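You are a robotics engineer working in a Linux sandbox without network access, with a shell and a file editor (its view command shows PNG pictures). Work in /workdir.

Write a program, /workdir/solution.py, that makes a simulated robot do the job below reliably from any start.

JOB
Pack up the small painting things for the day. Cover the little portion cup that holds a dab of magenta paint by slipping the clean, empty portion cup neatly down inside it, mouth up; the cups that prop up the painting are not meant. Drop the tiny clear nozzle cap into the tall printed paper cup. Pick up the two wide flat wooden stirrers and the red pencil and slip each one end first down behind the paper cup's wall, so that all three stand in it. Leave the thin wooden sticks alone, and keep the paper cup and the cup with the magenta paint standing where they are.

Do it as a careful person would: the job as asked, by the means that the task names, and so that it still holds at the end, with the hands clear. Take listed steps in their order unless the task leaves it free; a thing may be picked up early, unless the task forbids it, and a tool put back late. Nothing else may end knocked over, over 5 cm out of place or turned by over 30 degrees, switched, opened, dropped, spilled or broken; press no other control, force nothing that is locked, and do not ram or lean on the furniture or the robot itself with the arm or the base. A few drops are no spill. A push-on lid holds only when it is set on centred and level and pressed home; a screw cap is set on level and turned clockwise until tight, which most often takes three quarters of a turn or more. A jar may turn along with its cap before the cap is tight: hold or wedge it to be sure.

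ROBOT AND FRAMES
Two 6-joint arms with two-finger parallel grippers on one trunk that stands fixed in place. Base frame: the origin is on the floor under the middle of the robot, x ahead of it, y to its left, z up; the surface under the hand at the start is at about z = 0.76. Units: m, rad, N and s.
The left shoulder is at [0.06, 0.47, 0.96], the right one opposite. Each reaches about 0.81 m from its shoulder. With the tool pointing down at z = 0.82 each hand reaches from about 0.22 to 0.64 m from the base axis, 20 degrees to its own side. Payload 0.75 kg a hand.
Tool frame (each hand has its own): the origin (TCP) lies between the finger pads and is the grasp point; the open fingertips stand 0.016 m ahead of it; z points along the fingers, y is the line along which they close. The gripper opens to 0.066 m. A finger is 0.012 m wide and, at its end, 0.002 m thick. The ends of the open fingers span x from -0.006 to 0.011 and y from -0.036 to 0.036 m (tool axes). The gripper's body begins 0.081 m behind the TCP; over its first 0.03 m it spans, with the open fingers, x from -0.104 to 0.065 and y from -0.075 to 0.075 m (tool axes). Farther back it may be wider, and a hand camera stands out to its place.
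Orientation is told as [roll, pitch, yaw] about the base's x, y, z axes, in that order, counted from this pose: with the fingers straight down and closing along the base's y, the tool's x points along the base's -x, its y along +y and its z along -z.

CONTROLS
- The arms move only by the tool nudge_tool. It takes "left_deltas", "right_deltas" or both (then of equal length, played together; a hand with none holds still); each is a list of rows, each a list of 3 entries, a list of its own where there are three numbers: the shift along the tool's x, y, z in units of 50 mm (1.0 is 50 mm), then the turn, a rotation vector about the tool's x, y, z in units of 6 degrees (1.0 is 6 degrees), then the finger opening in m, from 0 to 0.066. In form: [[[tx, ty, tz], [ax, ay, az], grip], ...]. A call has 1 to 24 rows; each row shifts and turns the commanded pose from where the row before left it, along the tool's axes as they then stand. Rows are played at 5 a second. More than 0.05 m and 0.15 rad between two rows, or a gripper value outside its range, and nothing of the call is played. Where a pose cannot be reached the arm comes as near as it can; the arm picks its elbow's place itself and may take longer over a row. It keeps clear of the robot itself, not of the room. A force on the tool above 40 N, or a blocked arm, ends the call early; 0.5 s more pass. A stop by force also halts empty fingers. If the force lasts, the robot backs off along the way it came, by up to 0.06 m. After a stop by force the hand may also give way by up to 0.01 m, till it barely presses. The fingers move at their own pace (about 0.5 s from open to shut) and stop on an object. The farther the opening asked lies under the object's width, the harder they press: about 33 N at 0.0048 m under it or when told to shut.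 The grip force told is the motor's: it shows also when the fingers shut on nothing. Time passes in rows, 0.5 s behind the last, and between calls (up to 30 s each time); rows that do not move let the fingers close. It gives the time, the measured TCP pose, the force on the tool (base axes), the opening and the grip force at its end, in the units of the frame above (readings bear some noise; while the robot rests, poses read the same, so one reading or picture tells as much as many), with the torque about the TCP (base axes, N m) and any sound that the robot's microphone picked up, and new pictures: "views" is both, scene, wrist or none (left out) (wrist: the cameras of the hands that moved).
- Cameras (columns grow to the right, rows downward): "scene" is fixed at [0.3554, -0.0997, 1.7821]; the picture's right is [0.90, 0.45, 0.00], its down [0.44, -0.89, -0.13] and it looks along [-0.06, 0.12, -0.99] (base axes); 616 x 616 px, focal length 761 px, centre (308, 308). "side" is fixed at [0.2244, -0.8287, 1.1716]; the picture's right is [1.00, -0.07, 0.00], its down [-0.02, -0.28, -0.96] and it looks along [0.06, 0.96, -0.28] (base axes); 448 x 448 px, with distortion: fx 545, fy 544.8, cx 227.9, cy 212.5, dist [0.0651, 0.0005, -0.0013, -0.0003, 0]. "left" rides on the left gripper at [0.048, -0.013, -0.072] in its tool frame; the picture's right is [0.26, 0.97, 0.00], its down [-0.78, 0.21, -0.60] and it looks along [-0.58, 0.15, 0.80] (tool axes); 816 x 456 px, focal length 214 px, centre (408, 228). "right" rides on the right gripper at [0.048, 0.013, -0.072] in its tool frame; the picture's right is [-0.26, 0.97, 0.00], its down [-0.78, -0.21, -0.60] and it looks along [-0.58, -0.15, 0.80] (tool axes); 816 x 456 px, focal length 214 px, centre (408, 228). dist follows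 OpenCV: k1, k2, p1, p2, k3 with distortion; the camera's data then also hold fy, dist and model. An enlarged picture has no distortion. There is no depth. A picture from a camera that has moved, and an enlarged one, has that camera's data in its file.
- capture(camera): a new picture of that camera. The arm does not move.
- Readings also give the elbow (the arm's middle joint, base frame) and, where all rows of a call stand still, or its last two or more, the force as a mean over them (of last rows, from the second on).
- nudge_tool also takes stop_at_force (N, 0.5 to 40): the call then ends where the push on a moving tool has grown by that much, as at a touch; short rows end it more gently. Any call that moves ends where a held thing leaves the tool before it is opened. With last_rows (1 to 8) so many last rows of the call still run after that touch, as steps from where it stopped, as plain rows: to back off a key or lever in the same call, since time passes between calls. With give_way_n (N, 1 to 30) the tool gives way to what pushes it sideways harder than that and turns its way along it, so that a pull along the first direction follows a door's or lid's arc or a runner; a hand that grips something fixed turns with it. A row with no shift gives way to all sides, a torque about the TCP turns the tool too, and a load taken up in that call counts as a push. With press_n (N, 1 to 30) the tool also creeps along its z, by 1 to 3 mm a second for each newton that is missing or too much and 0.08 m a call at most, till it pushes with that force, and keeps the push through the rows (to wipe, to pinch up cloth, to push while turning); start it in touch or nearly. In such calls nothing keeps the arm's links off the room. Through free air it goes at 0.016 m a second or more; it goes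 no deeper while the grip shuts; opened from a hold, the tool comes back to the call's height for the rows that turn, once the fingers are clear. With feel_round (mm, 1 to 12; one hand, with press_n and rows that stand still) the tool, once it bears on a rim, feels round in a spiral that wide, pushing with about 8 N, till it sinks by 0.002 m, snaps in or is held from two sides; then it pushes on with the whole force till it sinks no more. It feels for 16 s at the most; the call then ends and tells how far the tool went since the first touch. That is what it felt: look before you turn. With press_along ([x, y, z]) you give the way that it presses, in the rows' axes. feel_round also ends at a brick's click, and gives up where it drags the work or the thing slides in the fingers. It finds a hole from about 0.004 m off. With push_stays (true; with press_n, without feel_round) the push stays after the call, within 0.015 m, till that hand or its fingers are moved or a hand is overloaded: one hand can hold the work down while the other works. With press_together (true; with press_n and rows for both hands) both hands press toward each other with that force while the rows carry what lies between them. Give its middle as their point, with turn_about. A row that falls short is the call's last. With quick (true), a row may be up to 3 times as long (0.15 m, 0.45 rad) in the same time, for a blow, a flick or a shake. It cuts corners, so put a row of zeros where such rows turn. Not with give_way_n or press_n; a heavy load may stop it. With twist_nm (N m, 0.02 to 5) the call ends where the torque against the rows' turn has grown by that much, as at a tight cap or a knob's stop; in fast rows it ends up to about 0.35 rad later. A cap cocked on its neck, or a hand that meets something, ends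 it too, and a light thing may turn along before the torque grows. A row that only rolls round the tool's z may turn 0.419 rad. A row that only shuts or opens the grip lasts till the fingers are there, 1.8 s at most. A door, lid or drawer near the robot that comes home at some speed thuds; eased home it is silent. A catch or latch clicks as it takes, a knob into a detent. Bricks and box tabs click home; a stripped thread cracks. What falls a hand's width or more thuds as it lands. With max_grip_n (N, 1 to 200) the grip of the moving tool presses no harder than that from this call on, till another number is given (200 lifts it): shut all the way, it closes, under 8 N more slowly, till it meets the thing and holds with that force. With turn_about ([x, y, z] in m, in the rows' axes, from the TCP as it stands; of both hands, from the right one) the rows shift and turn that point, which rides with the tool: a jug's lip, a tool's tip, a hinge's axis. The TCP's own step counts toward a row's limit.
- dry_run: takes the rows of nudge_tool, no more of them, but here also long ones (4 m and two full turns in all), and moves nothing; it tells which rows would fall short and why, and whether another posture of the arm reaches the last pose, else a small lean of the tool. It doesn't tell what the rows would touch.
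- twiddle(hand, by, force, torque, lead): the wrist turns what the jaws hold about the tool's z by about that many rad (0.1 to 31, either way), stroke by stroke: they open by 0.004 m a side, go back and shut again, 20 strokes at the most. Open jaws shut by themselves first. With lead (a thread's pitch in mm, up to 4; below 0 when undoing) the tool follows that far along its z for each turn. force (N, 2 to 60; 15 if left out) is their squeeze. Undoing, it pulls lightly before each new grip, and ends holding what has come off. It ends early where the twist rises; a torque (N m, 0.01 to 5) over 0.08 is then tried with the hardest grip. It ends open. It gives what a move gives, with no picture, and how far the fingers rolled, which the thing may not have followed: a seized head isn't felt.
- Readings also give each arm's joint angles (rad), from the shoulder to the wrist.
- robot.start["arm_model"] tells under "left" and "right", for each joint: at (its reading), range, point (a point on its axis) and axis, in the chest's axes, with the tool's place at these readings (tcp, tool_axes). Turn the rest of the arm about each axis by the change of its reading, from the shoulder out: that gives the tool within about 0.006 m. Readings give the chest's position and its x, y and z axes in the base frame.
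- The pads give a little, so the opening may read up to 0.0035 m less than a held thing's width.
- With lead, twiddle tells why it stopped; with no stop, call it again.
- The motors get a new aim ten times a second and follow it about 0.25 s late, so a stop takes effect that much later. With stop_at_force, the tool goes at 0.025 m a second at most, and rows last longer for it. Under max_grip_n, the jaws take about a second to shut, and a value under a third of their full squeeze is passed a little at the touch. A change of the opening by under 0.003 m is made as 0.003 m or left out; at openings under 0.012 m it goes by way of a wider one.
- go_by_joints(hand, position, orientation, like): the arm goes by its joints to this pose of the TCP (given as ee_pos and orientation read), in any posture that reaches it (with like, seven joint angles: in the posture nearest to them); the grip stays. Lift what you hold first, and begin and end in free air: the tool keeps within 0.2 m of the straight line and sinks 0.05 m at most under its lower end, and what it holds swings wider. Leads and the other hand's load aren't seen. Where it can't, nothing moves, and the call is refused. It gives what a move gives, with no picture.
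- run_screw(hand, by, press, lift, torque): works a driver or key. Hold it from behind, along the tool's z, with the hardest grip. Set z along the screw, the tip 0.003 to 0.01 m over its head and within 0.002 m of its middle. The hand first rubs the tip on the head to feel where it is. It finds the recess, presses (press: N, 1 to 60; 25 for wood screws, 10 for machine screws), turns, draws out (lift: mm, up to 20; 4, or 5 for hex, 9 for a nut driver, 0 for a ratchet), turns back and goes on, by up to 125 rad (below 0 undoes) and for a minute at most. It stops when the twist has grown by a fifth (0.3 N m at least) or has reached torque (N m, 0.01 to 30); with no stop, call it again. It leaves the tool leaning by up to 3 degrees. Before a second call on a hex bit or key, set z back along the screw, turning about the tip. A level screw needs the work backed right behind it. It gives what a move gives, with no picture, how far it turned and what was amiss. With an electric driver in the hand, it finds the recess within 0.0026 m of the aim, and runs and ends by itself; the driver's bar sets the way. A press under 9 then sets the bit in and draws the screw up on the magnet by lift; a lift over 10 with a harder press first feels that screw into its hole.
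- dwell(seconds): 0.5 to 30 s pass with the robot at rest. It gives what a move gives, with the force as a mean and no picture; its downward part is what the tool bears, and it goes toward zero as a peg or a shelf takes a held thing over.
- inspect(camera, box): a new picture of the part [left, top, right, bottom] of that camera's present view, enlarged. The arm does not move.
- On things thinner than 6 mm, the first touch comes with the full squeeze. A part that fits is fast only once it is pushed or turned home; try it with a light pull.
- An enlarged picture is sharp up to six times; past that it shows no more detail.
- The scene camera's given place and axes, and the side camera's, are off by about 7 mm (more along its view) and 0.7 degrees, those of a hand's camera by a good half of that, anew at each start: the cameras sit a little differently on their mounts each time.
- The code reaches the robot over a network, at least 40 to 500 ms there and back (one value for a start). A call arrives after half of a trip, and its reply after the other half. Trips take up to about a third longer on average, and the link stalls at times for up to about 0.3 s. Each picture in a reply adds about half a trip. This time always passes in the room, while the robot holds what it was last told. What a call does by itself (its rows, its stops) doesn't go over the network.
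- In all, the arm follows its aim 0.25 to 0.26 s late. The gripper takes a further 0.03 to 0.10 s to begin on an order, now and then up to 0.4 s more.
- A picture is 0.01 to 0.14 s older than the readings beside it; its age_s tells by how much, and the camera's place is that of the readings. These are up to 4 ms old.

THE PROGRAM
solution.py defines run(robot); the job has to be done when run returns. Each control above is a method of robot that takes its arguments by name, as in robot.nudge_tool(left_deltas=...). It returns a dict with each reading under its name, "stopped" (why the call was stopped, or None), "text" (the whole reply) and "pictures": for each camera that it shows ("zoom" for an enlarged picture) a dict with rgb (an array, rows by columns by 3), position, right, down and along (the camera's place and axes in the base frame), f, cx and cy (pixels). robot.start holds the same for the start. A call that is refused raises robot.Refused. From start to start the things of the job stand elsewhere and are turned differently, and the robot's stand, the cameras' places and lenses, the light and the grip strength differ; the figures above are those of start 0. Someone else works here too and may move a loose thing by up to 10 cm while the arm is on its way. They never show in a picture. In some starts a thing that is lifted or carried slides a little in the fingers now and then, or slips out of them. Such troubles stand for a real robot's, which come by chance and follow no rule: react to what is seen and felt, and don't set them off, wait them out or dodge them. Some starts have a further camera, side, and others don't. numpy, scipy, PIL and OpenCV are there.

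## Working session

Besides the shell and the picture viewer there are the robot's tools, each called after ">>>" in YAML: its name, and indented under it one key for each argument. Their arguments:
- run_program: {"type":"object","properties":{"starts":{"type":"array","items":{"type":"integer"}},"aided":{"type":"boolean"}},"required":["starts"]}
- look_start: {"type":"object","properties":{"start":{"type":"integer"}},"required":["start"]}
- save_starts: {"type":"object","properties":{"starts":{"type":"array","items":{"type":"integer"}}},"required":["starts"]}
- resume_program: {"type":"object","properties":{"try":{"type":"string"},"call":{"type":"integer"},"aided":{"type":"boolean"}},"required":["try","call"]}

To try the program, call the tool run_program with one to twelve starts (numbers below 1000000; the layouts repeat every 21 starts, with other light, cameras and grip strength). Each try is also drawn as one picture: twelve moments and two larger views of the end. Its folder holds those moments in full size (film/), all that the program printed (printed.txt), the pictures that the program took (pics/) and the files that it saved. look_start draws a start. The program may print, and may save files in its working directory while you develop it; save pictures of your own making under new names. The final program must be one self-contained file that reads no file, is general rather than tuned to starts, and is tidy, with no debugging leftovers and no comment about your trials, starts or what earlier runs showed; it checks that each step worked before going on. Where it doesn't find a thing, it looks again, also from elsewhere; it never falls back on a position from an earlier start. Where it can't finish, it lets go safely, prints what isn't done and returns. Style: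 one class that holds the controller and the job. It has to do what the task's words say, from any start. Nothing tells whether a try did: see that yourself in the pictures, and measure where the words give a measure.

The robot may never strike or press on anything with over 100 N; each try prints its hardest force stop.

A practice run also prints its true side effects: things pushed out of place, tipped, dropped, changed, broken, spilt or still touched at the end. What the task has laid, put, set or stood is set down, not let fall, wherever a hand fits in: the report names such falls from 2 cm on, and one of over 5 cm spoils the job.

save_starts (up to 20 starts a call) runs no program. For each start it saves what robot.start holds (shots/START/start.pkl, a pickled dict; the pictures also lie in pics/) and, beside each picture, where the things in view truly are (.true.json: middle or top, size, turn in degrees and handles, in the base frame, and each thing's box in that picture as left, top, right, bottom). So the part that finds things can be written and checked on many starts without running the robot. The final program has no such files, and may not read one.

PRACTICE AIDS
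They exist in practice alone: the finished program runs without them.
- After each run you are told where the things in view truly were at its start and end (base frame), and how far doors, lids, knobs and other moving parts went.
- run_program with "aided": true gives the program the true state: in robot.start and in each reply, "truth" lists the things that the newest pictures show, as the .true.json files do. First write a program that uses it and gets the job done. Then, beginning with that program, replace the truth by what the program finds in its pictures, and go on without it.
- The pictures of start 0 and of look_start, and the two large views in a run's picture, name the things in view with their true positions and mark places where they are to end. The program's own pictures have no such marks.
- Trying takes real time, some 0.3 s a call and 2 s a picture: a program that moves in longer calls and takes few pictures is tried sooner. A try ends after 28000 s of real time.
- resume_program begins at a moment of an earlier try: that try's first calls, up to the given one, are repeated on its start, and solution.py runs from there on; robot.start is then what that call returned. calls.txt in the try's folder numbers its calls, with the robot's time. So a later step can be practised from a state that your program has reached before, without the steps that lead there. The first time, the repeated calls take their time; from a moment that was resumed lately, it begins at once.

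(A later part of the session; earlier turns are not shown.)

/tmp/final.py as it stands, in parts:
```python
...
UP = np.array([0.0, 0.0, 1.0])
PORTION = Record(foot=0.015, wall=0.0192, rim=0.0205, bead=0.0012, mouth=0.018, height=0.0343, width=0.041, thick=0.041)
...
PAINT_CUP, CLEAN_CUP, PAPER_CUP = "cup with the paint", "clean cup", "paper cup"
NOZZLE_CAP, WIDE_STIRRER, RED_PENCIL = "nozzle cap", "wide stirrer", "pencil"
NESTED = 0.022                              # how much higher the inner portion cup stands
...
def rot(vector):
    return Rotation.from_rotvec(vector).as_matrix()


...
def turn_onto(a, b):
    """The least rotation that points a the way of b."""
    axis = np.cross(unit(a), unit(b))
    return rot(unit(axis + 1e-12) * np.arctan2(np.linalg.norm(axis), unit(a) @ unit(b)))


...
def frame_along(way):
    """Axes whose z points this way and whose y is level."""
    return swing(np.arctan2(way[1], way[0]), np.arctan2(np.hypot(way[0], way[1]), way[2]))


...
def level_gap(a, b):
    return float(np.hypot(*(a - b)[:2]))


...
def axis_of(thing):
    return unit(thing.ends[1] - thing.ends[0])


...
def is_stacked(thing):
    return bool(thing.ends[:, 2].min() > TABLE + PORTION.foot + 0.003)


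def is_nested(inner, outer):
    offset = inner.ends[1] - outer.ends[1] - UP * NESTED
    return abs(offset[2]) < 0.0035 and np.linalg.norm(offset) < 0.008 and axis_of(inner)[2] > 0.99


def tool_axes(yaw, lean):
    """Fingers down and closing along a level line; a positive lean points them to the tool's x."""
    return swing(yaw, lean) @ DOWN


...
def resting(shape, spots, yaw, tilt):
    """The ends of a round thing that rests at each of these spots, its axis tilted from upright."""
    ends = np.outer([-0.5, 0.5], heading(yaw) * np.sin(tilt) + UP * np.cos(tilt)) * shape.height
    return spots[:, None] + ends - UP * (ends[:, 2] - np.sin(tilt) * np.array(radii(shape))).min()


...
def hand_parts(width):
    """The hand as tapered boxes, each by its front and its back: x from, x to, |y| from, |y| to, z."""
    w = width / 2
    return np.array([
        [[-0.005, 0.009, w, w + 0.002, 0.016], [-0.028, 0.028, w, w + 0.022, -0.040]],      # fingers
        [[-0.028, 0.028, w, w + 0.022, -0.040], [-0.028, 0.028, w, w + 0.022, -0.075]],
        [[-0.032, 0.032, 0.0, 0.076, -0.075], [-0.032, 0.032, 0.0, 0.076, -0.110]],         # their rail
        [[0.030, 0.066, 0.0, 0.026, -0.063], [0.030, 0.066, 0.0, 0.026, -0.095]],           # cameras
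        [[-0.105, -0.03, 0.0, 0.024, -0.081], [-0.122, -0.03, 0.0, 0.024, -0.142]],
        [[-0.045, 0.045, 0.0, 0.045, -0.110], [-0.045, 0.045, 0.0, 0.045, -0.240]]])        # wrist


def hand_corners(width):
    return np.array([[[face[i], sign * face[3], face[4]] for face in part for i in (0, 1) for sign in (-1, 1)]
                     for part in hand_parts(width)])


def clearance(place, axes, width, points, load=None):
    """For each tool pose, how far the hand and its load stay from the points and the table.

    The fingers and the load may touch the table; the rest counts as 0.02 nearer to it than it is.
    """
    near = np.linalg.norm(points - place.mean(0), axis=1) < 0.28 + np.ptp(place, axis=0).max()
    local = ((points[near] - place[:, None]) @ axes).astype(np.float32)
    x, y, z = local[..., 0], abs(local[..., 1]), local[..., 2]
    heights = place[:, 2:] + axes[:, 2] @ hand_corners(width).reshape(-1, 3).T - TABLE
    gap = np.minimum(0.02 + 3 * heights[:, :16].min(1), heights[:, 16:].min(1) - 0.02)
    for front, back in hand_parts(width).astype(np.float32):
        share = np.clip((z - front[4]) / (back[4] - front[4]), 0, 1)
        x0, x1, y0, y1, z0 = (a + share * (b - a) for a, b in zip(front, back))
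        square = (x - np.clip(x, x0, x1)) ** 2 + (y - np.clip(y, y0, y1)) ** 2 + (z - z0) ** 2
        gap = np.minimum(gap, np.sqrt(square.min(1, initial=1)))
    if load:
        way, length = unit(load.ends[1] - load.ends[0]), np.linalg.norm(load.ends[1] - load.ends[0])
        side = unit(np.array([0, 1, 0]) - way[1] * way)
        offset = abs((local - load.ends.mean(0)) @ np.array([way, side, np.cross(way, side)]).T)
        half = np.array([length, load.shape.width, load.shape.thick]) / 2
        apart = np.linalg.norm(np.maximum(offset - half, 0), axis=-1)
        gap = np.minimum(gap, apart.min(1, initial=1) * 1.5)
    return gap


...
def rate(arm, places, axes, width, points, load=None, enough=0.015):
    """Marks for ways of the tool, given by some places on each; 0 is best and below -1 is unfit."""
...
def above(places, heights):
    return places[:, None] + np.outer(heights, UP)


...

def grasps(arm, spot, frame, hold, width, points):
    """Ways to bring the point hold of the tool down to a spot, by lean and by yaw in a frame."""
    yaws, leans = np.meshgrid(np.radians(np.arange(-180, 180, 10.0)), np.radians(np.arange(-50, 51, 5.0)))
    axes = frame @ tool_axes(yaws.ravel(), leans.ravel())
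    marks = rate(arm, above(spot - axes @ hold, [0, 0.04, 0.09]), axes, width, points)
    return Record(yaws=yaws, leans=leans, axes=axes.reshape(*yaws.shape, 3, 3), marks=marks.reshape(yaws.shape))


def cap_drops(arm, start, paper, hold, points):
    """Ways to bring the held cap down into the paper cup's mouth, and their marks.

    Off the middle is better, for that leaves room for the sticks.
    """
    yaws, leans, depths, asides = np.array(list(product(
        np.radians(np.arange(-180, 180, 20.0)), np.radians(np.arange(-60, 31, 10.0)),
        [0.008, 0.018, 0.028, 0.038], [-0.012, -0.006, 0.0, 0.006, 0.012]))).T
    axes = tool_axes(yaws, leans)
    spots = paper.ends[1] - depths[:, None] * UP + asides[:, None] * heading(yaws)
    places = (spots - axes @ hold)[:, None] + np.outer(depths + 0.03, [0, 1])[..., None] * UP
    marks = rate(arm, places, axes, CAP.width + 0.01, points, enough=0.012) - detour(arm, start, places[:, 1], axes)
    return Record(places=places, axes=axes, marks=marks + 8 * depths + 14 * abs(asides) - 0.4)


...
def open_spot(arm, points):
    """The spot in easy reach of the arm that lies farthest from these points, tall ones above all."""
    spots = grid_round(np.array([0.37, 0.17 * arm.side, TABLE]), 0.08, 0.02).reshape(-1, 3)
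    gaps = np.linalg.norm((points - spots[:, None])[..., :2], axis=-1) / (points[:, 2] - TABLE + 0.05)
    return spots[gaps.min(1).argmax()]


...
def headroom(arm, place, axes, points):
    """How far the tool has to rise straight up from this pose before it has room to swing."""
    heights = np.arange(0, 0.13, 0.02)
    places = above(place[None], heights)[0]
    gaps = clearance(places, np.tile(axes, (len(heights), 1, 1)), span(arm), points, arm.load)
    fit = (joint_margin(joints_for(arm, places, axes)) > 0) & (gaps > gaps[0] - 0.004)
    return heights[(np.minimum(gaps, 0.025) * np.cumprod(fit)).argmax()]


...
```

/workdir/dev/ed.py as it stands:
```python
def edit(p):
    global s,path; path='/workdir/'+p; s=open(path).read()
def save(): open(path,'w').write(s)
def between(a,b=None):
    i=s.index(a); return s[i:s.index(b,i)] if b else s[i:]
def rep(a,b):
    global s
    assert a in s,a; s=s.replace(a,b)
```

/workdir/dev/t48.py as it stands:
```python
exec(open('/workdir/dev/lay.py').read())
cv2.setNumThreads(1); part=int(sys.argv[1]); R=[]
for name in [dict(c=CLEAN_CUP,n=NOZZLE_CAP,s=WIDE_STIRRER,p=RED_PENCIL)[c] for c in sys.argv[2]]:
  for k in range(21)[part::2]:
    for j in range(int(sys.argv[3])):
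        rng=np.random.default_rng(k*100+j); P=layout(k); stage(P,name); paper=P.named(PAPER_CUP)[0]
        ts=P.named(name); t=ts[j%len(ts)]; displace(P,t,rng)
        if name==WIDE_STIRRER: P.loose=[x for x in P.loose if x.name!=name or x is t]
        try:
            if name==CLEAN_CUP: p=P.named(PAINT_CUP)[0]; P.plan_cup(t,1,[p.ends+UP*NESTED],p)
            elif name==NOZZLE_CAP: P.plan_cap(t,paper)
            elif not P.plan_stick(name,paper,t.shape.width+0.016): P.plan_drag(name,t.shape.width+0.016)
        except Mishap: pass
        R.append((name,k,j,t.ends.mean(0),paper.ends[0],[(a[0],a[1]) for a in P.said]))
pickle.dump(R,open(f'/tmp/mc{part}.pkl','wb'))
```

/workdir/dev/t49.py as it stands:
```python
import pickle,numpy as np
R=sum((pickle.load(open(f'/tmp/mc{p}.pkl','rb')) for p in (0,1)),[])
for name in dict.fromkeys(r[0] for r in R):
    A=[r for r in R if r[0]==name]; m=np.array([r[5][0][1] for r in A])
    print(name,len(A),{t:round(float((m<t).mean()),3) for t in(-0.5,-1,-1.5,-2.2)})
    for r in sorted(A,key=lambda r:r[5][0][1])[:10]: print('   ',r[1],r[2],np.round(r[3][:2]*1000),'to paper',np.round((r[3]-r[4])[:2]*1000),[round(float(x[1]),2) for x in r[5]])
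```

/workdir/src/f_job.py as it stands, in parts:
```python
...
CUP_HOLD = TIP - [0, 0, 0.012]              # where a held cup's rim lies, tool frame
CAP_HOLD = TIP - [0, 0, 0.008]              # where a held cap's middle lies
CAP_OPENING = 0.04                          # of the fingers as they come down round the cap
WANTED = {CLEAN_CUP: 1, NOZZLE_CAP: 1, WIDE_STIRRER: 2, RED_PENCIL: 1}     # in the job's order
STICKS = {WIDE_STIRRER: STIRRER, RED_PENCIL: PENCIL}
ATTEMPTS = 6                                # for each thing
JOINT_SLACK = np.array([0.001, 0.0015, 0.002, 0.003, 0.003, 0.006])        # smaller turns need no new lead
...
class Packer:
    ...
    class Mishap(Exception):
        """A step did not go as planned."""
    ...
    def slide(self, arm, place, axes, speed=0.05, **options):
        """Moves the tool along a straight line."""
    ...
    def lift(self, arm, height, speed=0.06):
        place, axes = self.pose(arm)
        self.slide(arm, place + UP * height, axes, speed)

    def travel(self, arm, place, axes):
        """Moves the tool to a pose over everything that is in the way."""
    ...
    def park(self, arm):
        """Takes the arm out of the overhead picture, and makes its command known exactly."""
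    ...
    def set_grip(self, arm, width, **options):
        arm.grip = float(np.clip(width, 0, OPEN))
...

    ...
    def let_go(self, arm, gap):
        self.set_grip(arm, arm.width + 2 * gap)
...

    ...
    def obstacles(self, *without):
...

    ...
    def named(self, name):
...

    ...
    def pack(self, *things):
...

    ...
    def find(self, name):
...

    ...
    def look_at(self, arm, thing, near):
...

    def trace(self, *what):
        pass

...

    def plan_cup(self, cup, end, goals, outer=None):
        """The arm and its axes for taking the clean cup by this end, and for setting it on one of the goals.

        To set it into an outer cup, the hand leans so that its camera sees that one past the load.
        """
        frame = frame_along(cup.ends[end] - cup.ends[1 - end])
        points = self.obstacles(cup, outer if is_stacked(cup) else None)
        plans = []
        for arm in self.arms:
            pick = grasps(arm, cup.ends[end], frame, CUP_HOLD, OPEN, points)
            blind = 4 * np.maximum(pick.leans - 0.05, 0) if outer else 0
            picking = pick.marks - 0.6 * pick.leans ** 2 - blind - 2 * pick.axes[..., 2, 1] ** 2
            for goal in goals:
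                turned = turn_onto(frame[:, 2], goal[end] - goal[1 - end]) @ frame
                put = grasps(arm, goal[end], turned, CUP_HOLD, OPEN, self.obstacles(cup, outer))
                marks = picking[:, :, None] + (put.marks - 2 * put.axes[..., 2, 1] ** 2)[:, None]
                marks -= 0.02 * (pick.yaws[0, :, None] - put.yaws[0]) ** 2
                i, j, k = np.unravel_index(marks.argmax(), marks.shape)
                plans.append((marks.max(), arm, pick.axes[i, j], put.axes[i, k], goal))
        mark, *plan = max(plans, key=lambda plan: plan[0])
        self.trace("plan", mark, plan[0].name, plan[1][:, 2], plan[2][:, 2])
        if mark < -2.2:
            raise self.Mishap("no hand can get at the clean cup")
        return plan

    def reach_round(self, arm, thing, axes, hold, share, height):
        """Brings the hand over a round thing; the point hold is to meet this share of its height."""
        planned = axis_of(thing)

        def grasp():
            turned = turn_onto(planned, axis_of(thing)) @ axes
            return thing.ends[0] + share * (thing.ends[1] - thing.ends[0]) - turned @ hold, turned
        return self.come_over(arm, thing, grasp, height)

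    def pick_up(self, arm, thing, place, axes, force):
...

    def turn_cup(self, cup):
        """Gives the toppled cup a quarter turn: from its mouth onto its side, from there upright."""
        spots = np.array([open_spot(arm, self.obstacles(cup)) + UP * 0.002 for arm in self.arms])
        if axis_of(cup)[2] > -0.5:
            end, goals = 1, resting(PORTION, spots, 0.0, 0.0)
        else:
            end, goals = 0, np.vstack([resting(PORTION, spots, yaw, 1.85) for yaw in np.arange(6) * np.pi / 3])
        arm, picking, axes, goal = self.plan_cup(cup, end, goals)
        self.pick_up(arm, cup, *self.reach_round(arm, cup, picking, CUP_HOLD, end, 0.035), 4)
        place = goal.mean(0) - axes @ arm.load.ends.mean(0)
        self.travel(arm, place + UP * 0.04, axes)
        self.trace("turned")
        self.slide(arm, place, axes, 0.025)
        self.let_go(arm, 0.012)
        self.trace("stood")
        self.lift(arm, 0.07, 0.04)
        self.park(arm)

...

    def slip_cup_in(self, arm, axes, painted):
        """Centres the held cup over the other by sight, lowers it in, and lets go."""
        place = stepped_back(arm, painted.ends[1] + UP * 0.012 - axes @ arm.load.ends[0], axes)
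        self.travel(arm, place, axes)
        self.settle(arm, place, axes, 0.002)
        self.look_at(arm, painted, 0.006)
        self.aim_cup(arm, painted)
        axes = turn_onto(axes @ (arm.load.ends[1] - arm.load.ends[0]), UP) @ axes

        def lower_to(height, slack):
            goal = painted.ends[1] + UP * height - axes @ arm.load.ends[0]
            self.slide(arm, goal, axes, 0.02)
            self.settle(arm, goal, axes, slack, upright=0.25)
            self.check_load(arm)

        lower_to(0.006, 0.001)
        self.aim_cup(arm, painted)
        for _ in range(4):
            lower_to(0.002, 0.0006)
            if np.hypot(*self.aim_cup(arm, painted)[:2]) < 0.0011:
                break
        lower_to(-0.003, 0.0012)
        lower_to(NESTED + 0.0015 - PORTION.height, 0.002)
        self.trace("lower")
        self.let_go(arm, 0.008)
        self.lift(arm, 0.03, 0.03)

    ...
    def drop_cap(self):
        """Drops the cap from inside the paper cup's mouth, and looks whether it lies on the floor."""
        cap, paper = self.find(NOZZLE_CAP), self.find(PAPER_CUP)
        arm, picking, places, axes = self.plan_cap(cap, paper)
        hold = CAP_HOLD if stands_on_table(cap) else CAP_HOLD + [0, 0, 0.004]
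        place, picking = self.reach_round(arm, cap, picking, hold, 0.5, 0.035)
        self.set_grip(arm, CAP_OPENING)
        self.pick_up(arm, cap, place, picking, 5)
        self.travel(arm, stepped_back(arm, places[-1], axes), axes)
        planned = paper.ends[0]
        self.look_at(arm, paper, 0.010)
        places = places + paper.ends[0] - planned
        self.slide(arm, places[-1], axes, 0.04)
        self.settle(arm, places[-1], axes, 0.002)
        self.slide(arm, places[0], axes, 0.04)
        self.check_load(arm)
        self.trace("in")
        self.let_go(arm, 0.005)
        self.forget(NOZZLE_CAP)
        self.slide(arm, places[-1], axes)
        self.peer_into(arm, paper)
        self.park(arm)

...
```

```bash
cd /workdir; cp -r src dev/src_ctx7; cat > dev/e1.py <<'EOF'
exec(open('/workdir/dev/ed.py').read())
edit('src/e_plan.py')
rep(between('        [[-0.032, 0.032, 0.0, 0.076','\n\ndef hand_corners'),'''        [[-0.032, 0.032, -1, 0.076, -0.075], [-0.032, 0.032, -1, 0.076, -0.110]],           # their rail
        [[0.030, 0.066, -1, 0.026, -0.063], [0.030, 0.066, -1, 0.026, -0.095]],             # cameras
        [[-0.105, -0.03, -1, 0.024, -0.081], [-0.122, -0.03, -1, 0.024, -0.142]],
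        [[-0.045, 0.045, -1, 0.045, -0.110], [-0.045, 0.045, -1, 0.045, -0.240]]])          # wrist
''')
rep('''load stay from the points and the table.

''','''load stay from the points and the table; below 0, how deep in.

''')
rep('''        x0, x1, y0, y1, z0 = (a + share * (b - a) for a, b in zip(front, back))
        square = (x - np.clip(x, x0, x1)) ** 2 + (y - np.clip(y, y0, y1)) ** 2 + (z - z0) ** 2
        gap = np.minimum(gap, np.sqrt(square.min(1, initial=1)))
''','''        x0, x1, y0, y1 = (a + share * (b - a) for a, b in zip(front[:4], back))
        beyond = np.array([np.maximum(x0 - x, x - x1), np.maximum(y0 - y, y - y1), np.maximum(back[4] - z, z - front[4])])
        apart = np.sqrt((np.maximum(beyond, 0) ** 2).sum(0)) + np.minimum(beyond.max(0), 0)
        gap = np.minimum(gap, apart.min(1, initial=1))
''')
rep('''    return heights[(np.minimum(gaps, 0.025) * np.cumprod(fit)).argmax()]''','''    return heights[np.where(np.cumprod(fit), np.minimum(gaps, 0.025), -1).argmax()]''')
rep(between('def grasps(','def cap_drops'),'''def grasps(arm, spot, frame, hold, width, points, slants=(0.0,)):
    """Ways to bring the point hold of the tool down to a spot, by lean and by yaw in a frame.

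    A slant tilts the line along which the fingers close.
    """
    tilts = np.array(list(product(np.radians(np.arange(-50, 51, 5.0)), slants)))
    yaws, leans, slants = np.broadcast_arrays(np.radians(np.arange(-180, 180, 10.0)), tilts[:, :1], tilts[:, 1:])
    axes = frame @ tool_axes(yaws.ravel(), leans.ravel()) @ rot(np.outer(slants, [1, 0, 0]))
    marks = rate(arm, above(spot - axes @ hold, [0, 0.04, 0.09]), axes, width, points)
    return Record(yaws=yaws, leans=leans, axes=axes.reshape(*yaws.shape, 3, 3), marks=marks.reshape(yaws.shape))


''')
save()
edit('src/f_job.py')
rep(between('    def plan_cup(','    def reach_round'),'''    def plan_cup(self, cup, end, goals, outer=None):
        """The best way to take the clean cup by this end and set it on one of the goals.

        To set it into an outer cup, the fingers close level, and the hand leans so that its camera
        sees that cup past the load.
        """
        frame = frame_along(cup.ends[end] - cup.ends[1 - end])
        picking_points = self.obstacles(cup, outer if is_stacked(cup) else None)
        slants = [0.0] if outer else np.radians([-25, -12, 0, 12, 25])
        plans = []
        for arm in self.arms:
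            pick = grasps(arm, cup.ends[end], frame, CUP_HOLD, CUP_OPENING, picking_points, slants)
            blind = 4 * np.maximum(pick.leans - 0.05, 0) if outer else 0
            picking = pick.marks - 0.6 * pick.leans ** 2 - blind - 2 * pick.axes[..., 2, 1] ** 2
            for goal in [goal for goal in goals if outer or goal[0, 1] * arm.side > 0]:
                turned = turn_onto(frame[:, 2], goal[end] - goal[1 - end]) @ frame
                put = grasps(arm, goal[end], turned, CUP_HOLD, CUP_OPENING, self.obstacles(cup, outer), slants)
                marks = picking[:, :, None] + (put.marks - put.axes[..., 2, 1] ** 2)[:, None]
                marks -= 0.02 * (pick.yaws[0, :, None] - put.yaws[0]) ** 2
                i, j, k = np.unravel_index(marks.argmax(), marks.shape)
                plans.append(Record(mark=marks.max(), arm=arm, picking=pick.axes[i, j], axes=put.axes[i, k], goal=goal))
        plan = max(plans, key=lambda plan: plan.mark)
        self.trace("plan", plan.mark, plan.arm.name, plan.picking[:, 2], plan.picking[2, 1], plan.axes[:, 2])
        return plan

    def check_plan(self, mark, name):
        if mark < UNFIT:
            raise self.Mishap(f"no hand can get at the {name}")

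''')
rep(between('    def turn_cup(','    def slip_cup_in'),'''    def move_cup(self, cup, spots):
        """Sets the clean cup down on one of these spots: on its side if it stood on its mouth, else upright."""
        if axis_of(cup)[2] > -0.5:
            end, goals = 1, resting(PORTION, spots, 0.0, 0.0)
        else:
            end, goals = 0, np.vstack([resting(PORTION, spots, yaw, 1.85) for yaw in np.arange(6) * np.pi / 3])
        plan = self.plan_cup(cup, end, goals)
        self.check_plan(plan.mark, CLEAN_CUP)
        arm, axes = plan.arm, plan.axes
        self.set_grip(arm, CUP_OPENING)
        self.pick_up(arm, cup, *self.reach_round(arm, cup, plan.picking, CUP_HOLD, end, 0.035), 4)
        place = plan.goal.mean(0) - axes @ arm.load.ends.mean(0)
        self.travel(arm, place + UP * 0.04, axes)
        self.trace("turned")
        self.slide(arm, place, axes, 0.025)
        self.let_go(arm, 0.012)
        self.trace("stood")
        self.lift(arm, 0.07, 0.04)
        self.park(arm)

    def nest_cup(self):
        """Slips the clean cup into the one with the paint, and checks that it sits level and deep.

        A cup that has toppled, or that stands awkwardly, is first set down in the open.
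        """
        painted, clean = self.find(PAINT_CUP), self.find(CLEAN_CUP)
        spots = np.array([open_spot(arm, self.obstacles(clean)) + UP * 0.002 for arm in self.arms])
        plan = self.plan_cup(clean, 1, [painted.ends + UP * NESTED], painted)
        if axis_of(clean)[2] < 0.5 or plan.mark < -0.9 and min(level_gap(clean.ends[0], s) for s in spots) > 0.03:
            return self.move_cup(clean, spots)
        self.check_plan(plan.mark, CLEAN_CUP)
        arm = plan.arm
        self.set_grip(arm, CUP_OPENING)
        place, picking = self.reach_round(arm, clean, plan.picking, CUP_HOLD, 1, 0.025)
        if not is_nested(clean, painted):
            self.pick_up(arm, clean, place, picking, 4)
            self.slip_cup_in(arm, plan.axes, painted)
            clean.ends = painted.ends + UP * NESTED
            self.look_at(arm, clean, 0.006)
        self.lift(arm, 0.04)
        if not is_nested(clean, painted):
            raise self.Mishap("the clean cup sits askew")
        self.pack(clean, painted)
        self.park(arm)

''')
rep('''        if mark < -2.2:
            raise self.Mishap("no hand can get at the nozzle cap")
''','''        self.check_plan(mark, NOZZLE_CAP)
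''')
rep('''        if mark < -2.2:
            raise self.Mishap(f"no hand can get at the {name}")
''','''        self.check_plan(mark, name)
''')
rep("CAP_OPENING = 0.04                          # of the fingers as they come down round the cap\n",
    "CUP_OPENING, CAP_OPENING = 0.054, 0.032     # of the fingers as they come down round these\n")
rep("ATTEMPTS = 6 ","UNFIT = -2.2                                # a plan with a lower mark is not tried\nATTEMPTS = 6 ")
rep('''        place, picking = self.reach_round(arm, cap, picking, hold, 0.5, 0.035)
        self.set_grip(arm, CAP_OPENING)
        self.pick_up(arm, cap, place, picking, 5)
''','''        self.set_grip(arm, CAP_OPENING)
        self.pick_up(arm, cap, *self.reach_round(arm, cap, picking, hold, 0.5, 0.035), 5)
''')
save()
edit('dev/t48.py')
rep("p=P.named(PAINT_CUP)[0]; P.plan_cup(t,1,[p.ends+UP*NESTED],p)","""
                p=P.named(PAINT_CUP)[0]
                if P.plan_cup(t,1,[p.ends+UP*NESTED],p).mark<-0.9: P.plan_cup(t,1,resting(PORTION,np.array([open_spot(a,P.obstacles(t))+UP*0.002 for a in P.arms]),0.0,0.0))""")
save()
EOF
python3 dev/e1.py; python3 dev/final.py /tmp/final.py; export OMP_NUM_THREADS=1 OPENBLAS_NUM_THREADS=1; time (python3 dev/t48.py 0 cn 8 & python3 dev/t48.py 1 cn 8; wait); python3 dev/t49.py
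```

```text
long 881 122 beyond = np.array([np.maximum(x0 - x, x - x1), np.maximum(y0 - y, y - y1), np.maximum(back[4] - z, z - front[4])])
unused var pose self
unused var holds self
unused var hand_view self
1874 lines; no docstring: ['score', 'score', 'misses', '__init__']
clean cup 168 {-0.5: 0.077, -1: 0.036, -1.5: 0.012, -2.2: 0.0}
    7 1 [540.  76.] to paper [66. 73.] [-2.08, -0.56]
    20 5 [574.   1.] to paper [51. 55.] [-1.84, -1.92]
    3 4 [565.   4.] to paper [43. 63.] [-1.17, -1.21]
    20 2 [593.  32.] to paper [70. 86.] [-1.1, -0.78]
    3 7 [570.   3.] to paper [48. 62.] [-1.09, -1.17]
    8 7 [536.  33.] to paper [66. 93.] [-1.05, -0.51]
    19 0 [486.  -3.] to paper [68. 66.] [-0.95, -0.71]
    3 0 [587.   8.] to paper [66. 67.] [-0.85]
    3 2 [594.  44.] to paper [ 73. 103.] [-0.84]
    0 1 [470.  11.] to paper [50. 66.] [-0.75]
nozzle cap 168 {-0.5: 0.131, -1: 0.036, -1.5: 0.012, -2.2: 0.0}
    20 1 [391.  71.] to paper [-132.  125.] [-1.92]
    13 0 [412.  68.] to paper [-50.  63.] [-1.79]
    14 7 [366.  24.] to paper [-104.   39.] [-1.33]
    18 1 [ 423. -123.] to paper [  1. -66.] [-1.29]
    2 6 [253.  48.] to paper [-168.  104.] [-1.05]
    17 0 [389.  -1.] to paper [-87.  53.] [-1.0]
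    0 0 [329.  43.] to paper [-91.  97.] [-0.95]
    15 0 [385.   1.] to paper [-72.  43.] [-0.82]
    0 2 [320.  22.] to paper [-100.   76.] [-0.76]
    17 3 [409.  -8.] to paper [-67.  46.] [-0.71]
real	0m56.189s
user	1m41.648s
sys	0m0.184s
```

```bash
cd /workdir; ls; ls src dev | head -120; wc -l src/*.py; python3 dev/final.py /tmp/final.py | head -20
```

```text
__pycache__
dev
pics
runs
shots
solution.py
src
start0
dev:
base.py
build.sh
cal0.pkl
cal14.pkl
cal3.pkl
cal4.pkl
capcrops.pkl
capdata
caplib.py
cupdata
cups.py
e1.py
e2.py
e3.py
e4.py
ed.py
ev.sh
final.py
fumble.py
hooks.py
inhand.py
kin0.py
lay.py
layouts.pkl
lib.py
m0.png
m12.png
m18.png
m6.png
mkcap.py
mkcup.py
mklay.py
mont.py
picks.py
plans.py
rep.py
settles.py
show.py
slips.py
src_ctx4
src_ctx5
src_ctx6
src_ctx7
src_v1
state.py
summ.py
surv.py
t1.py
t10.py
t11.py
t12.py
t13.py
t14.py
t15.py
t16.py
t17.py
t18.py
t19.py
t2.py
t20.py
t21.py
t22.py
t23.py
t24.py
t25.py
t26.py
t27.py
t28.py
t29.py
t3.py
t30.py
t31.py
t32.py
t33.py
t34.py
t35.py
t36.py
t37.py
t38.py
t39.py
t4.py
t40.py
t41.py
t42.py
t43.py
t44.py
t45.py
t46.py
t47.py
t48.py
t49.py
t5.py
t50.py
t6.py
t7.py
t8.py
t9.py
tl.py
traces.py
v.png
v2.png
vis0.py
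zooms.py

src:
a_geom.py
b_pic.py
c_find.py
d_cal.py
e_plan.py
f_job.py
  235 src/a_geom.py
   81 src/b_pic.py
  341 src/c_find.py
  188 src/d_cal.py
  236 src/e_plan.py
  820 src/f_job.py
 1901 total
long 881 122 beyond = np.array([np.maximum(x0 - x, x - x1), np.maximum(y0 - y, y - y1), np.maximum(back[4] - z, z - front[4])])
unused var pose self
unused var holds self
unused var hand_view self
1874 lines; no docstring: ['score', 'score', 'misses', '__init__']
```

```bash
cd /workdir; cat src/e_plan.py
```

```text
# ---------------------------------------------------------------------------- planning

PINCHES = list(product((1, -1), np.radians([0, 12, 24])))      # sides and leans for taking a stick


def hand_parts(width):
    """The hand as tapered boxes, each by its front and its back: x from, x to, |y| from, |y| to, z."""
    w = width / 2
    return np.array([
        [[-0.005, 0.009, w, w + 0.002, 0.016], [-0.028, 0.028, w, w + 0.022, -0.040]],      # fingers
        [[-0.028, 0.028, w, w + 0.022, -0.040], [-0.028, 0.028, w, w + 0.022, -0.075]],
        [[-0.032, 0.032, -1, 0.076, -0.075], [-0.032, 0.032, -1, 0.076, -0.110]],           # their rail
        [[0.030, 0.066, -1, 0.026, -0.063], [0.030, 0.066, -1, 0.026, -0.095]],             # cameras
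        [[-0.105, -0.03, -1, 0.024, -0.081], [-0.122, -0.03, -1, 0.024, -0.142]],
        [[-0.045, 0.045, -1, 0.045, -0.110], [-0.045, 0.045, -1, 0.045, -0.240]]])          # wrist


def hand_corners(width):
    return np.array([[[face[i], sign * face[3], face[4]] for face in part for i in (0, 1) for sign in (-1, 1)]
                     for part in hand_parts(width)])


def clearance(place, axes, width, points, load=None):
    """For each tool pose, how far the hand and its load stay from the points and the table; below 0, how deep in.

    The fingers and the load may touch the table; the rest counts as 0.02 nearer to it than it is.
    """
    near = np.linalg.norm(points - place.mean(0), axis=1) < 0.28 + np.ptp(place, axis=0).max()
    local = ((points[near] - place[:, None]) @ axes).astype(np.float32)
    x, y, z = local[..., 0], abs(local[..., 1]), local[..., 2]
    heights = place[:, 2:] + axes[:, 2] @ hand_corners(width).reshape(-1, 3).T - TABLE
    gap = np.minimum(0.02 + 3 * heights[:, :16].min(1), heights[:, 16:].min(1) - 0.02)
    for front, back in hand_parts(width).astype(np.float32):
        share = np.clip((z - front[4]) / (back[4] - front[4]), 0, 1)
        x0, x1, y0, y1 = (a + share * (b - a) for a, b in zip(front[:4], back))
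        beyond = np.array([np.maximum(x0 - x, x - x1), np.maximum(y0 - y, y - y1), np.maximum(back[4] - z, z - front[4])])
        apart = np.sqrt((np.maximum(beyond, 0) ** 2).sum(0)) + np.minimum(beyond.max(0), 0)
        gap = np.minimum(gap, apart.min(1, initial=1))
    if load:
        way, length = unit(load.ends[1] - load.ends[0]), np.linalg.norm(load.ends[1] - load.ends[0])
        side = unit(np.array([0, 1, 0]) - way[1] * way)
        offset = abs((local - load.ends.mean(0)) @ np.array([way, side, np.cross(way, side)]).T)
        half = np.array([length, load.shape.width, load.shape.thick]) / 2
        apart = np.linalg.norm(np.maximum(offset - half, 0), axis=-1)
        gap = np.minimum(gap, apart.min(1, initial=1) * 1.5)
    return gap


def surface(thing):
    """Points all over a thing."""
    first, last = thing.ends
    shares = np.linspace(0, 1, int(np.linalg.norm(last - first) / 0.008) + 2)
    if is_flat(thing):
        side = unit(np.cross(UP, last - first)) * thing.shape.width / 2
        return np.vstack([first + np.outer(shares, last - first) + k * side for k in (-1, 1)])
    return np.vstack([circle(first + share * (last - first), radius, max(int(radius / 0.0011), 4), last - first)
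                      for share, radius in zip(shares, np.interp(shares, [0, 1], radii(thing.shape)))])


def fixed_obstacles(view):
    """Points on the robot's platform and over the tray and jars at the back of the table."""
    stand = np.array(list(product(STAND_FRONT - np.array([0, 0.03, 0.06]), np.arange(-0.5, 0.5, 0.02), [STAND_TOP])))
    grid = grid_round(WORKPLACE + UP * 0.02, WORK_HALF, 0.015)
    dark, seen = sample(view, dark_parts(view, 0.6).astype(np.float32), grid)
    taken = (dark > 0.5) & seen & (grid[..., 0] > WORKPLACE[0])
    inner = ndimage.binary_erosion(ndimage.binary_closing(taken, iterations=2), iterations=3)
    sparse = np.indices(taken.shape).sum(0) % 3 == 0
    return np.vstack([stand, grid[taken & ~inner] + UP * 0.02, grid[inner & sparse] + UP * 0.045])


def rate(arm, places, axes, width, points, load=None, enough=0.015):
    """Marks for ways of the tool, given by some places on each; 0 is best and below -1 is unfit."""
    margin = joint_margin(joints_for(arm, places, axes[:, None])).min(1)
    marks = np.full(len(axes), -9.0)
    fit = np.flatnonzero(margin > 0)
    for part in np.array_split(fit, len(fit) // 40 + 1) if len(fit) else []:
        gap = np.min([clearance(places[part, k], axes[part], width, points, load) for k in range(places.shape[1])], 0)
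        marks[part] = -1.5 * np.maximum(1 - gap / enough, 0) ** 2 - 0.4 * np.maximum(1 - margin[part] / 0.25, 0) ** 2
    return marks - misgiving(arm, places[:, 0], axes)


def misgiving(arm, places, axes):
    """What it costs in marks to use this arm again, the more so where it had a setback."""
    alike = [np.exp(((axes * old_axes).sum((1, 2)) - 3) / 0.3 - ((places - place) ** 2).sum(1) / 0.03)
             for place, old_axes in arm.setbacks]
    return 0.5 * np.tanh(0.15 * len(alike) + 0.6 * sum(alike))


def detour(arm, start, places, axes):
    """What it costs in marks to get from the joint angles start to these poses."""
    return 0.012 * ((joints_for(arm, places, axes) - start) ** 2).sum(-1)


def own_pose(arm, place, yaw, lean=0.0):
    """A pose that is given for the left hand, mirrored if need be for this one."""
    return np.multiply(place, [1, arm.side, 1]), tool_axes(yaw * arm.side, lean)


def above(places, heights):
    return places[:, None] + np.outer(heights, UP)


def stepped_back(arm, place, axes):
    """A place beside this one from which the hand's camera sees it past the fingers, if in reach."""
    back = place - 0.022 * unit(at_height(axes[:, 0], 0))
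    return back if joint_margin(joints_for(arm, back, axes)) > 0 else place


def grasps(arm, spot, frame, hold, width, points, slants=(0.0,)):
    """Ways to bring the point hold of the tool down to a spot, by lean and by yaw in a frame.

    A slant tilts the line along which the fingers close.
    """
    tilts = np.array(list(product(np.radians(np.arange(-50, 51, 5.0)), slants)))
    yaws, leans, slants = np.broadcast_arrays(np.radians(np.arange(-180, 180, 10.0)), tilts[:, :1], tilts[:, 1:])
    axes = frame @ tool_axes(yaws.ravel(), leans.ravel()) @ rot(np.outer(slants, [1, 0, 0]))
    marks = rate(arm, above(spot - axes @ hold, [0, 0.04, 0.09]), axes, width, points)
    return Record(yaws=yaws, leans=leans, axes=axes.reshape(*yaws.shape, 3, 3), marks=marks.reshape(yaws.shape))


def cap_drops(arm, start, paper, hold, points):
    """Ways to bring the held cap down into the paper cup's mouth, and their marks.

    Off the middle is better, for that leaves room for the sticks.
    """
    yaws, leans, depths, asides = np.array(list(product(
        np.radians(np.arange(-180, 180, 20.0)), np.radians(np.arange(-60, 31, 10.0)),
        [0.008, 0.018, 0.028, 0.038], [-0.012, -0.006, 0.0, 0.006, 0.012]))).T
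    axes = tool_axes(yaws, leans)
    spots = paper.ends[1] - depths[:, None] * UP + asides[:, None] * heading(yaws)
    places = (spots - axes @ hold)[:, None] + np.outer(depths + 0.03, [0, 1])[..., None] * UP
    marks = rate(arm, places, axes, CAP.width + 0.01, points, enough=0.012) - detour(arm, start, places[:, 1], axes)
    return Record(places=places, axes=axes, marks=marks + 8 * depths + 14 * abs(asides) - 0.4)


def lookout(arm, spot, points):
    """The tool's pose that puts its camera about at this spot, looking down; None if there is none."""
    yaws, leans, inwards = np.array(list(product(
        np.radians(np.arange(-180, 180, 15.0)), np.radians(np.arange(0, 31, 10.0)), [0.0, 0.02, 0.04]))).T
    axes = tool_axes(yaws, leans)
    spots = spot + np.outer(inwards, unit(at_height(arm.shoulder - spot, 0)))
    places = spots - axes @ (TIP - arm.camera_axes @ arm.tip_in_camera)
    marks = rate(arm, places[:, None], axes, OPEN, points) - detour(arm, arm.q, places, axes)
    best = (marks - 2 * (leans - 0.25) ** 2 - 6 * inwards).argmax()
    return (places[best], axes[best]) if marks[best] > -1 else None


def stick_grasp(stick, end, side, lean):
    """The tool's pose for pinching a lying stick near an end. The rest points to side of its x."""
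    way = unit(stick.ends[1 - end] - stick.ends[end])
    axes = tool_axes(np.arctan2(-side * way[1], -side * way[0]), side * lean)
    spot = stick.ends[end] + way * STICK_INSET
    return at_height(spot, TABLE + TIP_HALF_WIDTH * abs(np.sin(lean))) - axes @ TIP, axes


def pinches(arm, stick, width, points):
    """Marks for pinching a lying stick, by side and lean, and by the end."""
    places, axes = map(np.array, zip(*(stick_grasp(stick, end, *pinch) for pinch in PINCHES for end in (0, 1))))
    return rate(arm, above(places, [0, 0.04, 0.09]), axes, width, points, enough=0.008).reshape(-1, 2)


def drags(stick, points):
    """Ways to drag a lying stick by one spot, where it ends up, and how hard it scrapes on the way."""
    room = stick.shape.width / 2 + 0.004
    low = np.array([at_height(point, stick.ends[0, 2]) for point in points if point[2] < TABLE + 0.05])
    low = low[segment_distance(low, *stick.ends) > room]
    for share, towards in product((0.1, 0.3, 0.7, 0.9), np.radians(np.arange(0, 360, 20.0))):
        step, ends, scrape = 0.01 * heading(towards), stick.ends, 0.0
        for count in range(1, 12):
            way = ends[1] - ends[0]
            turn = np.cross(way, step) / (way @ way) * (share - 0.5) / ((share - 0.5) ** 2 + 1 / 16)
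            ends = ends[0] + share * way + step + np.outer([-share, 1 - share], rot(turn) @ way)
            scrape = max(scrape, 1 - segment_distance(low, *ends).min() / room)
            if count in (5, 8, 11) and scrape < 0.6 and ends[:, 0].min() > TABLE_FRONT:
                yield share, count * step, Record(shape=stick.shape, ends=ends), scrape


def open_spot(arm, points):
    """The spot in easy reach of the arm that lies farthest from these points, tall ones above all."""
    spots = grid_round(np.array([0.37, 0.17 * arm.side, TABLE]), 0.08, 0.02).reshape(-1, 3)
    gaps = np.linalg.norm((points - spots[:, None])[..., :2], axis=-1) / (points[:, 2] - TABLE + 0.05)
    return spots[gaps.min(1).argmax()]


def insertions(arm, start, paper, load, width, points):
    """Ways to lower a held stick into the paper cup, leaning to its wall, and their marks."""
    towards, tilt, out, roll = np.array(list(product(
        np.radians(np.arange(-180, 180, 20.0)), np.radians([7, 11, 15]), [0.0, 0.005, 0.010, 0.015],
        np.radians(np.arange(0, 360, 15.0))))).T
    down = -np.cos(tilt)[:, None] * UP - np.sin(tilt)[:, None] * heading(towards)
    across = heading(towards + np.pi / 2)
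    across = np.cos(roll)[:, None] * across + np.sin(roll)[:, None] * np.cross(down, across)
    way = unit(load.ends[1] - load.ends[0])
    closing = unit(np.array([0, 1, 0]) - way[1] * way)
    axes = np.stack([down, across, np.cross(down, across)], -1) @ np.array([way, closing, np.cross(way, closing)])
    foot = paper.ends[0] + UP * (PAPER.floor + STICK_DROP) + out[:, None] * heading(towards)
    places = above(foot - axes @ load.ends[1], [0, 0.025, PAPER.height + 0.004])
    marks = rate(arm, places, axes, width, points, load) - detour(arm, start, places[:, 2], axes)
    marks += 0.06 * np.cos(towards) + tilt + 8 * out - 0.35
    return Record(places=places, axes=axes, foot=foot, down=down, marks=marks)


def headroom(arm, place, axes, points):
    """How far the tool has to rise straight up from this pose before it has room to swing."""
    heights = np.arange(0, 0.13, 0.02)
    places = above(place[None], heights)[0]
    gaps = clearance(places, np.tile(axes, (len(heights), 1, 1)), span(arm), points, arm.load)
    fit = (joint_margin(joints_for(arm, places, axes)) > 0) & (gaps > gaps[0] - 0.004)
    return heights[np.where(np.cumprod(fit), np.minimum(gaps, 0.025), -1).argmax()]


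def span(arm):
    """How far the fingers stand apart while the arm travels."""
    return arm.width if arm.load else arm.grip


def route(arm, goal, points):
    """Joint angles from where the arm is to the goal, arching over what is in the way."""
    shares = np.linspace(0, 1, 31)[:, None]
    tight = []
    for arch in (0.0, 0.08, 0.16, 0.28, 0.42, 0.6):
        path = arm.q + shares * (goal - arm.q)
        path[:, 1] -= arch * np.sin(np.pi * shares[:, 0]) ** 0.7
        place, axes = true_pose(arm, path, arm.error)
        gap = clearance(place, axes, span(arm), points, arm.load)
        reaching = np.vstack([TIP, arm.load.ends]) if arm.load else TIP[None]
        gap = np.minimum(gap, (place[:, 2:] + axes[:, 2] @ reaching.T).min(1) - TABLE)
        rise = 0.03 * np.minimum(shares[:, 0] * 4, 1)
        short = (np.minimum(np.minimum(gap[0] + rise, gap[-1] + rise[::-1]), 0.03) - gap).max()
        if short < 0.004:
            return path
        if gap.min() > 0:
            tight.append((short + 0.02 * arch, path))
    return min(tight, key=lambda option: option[0])[1] if tight else None
```

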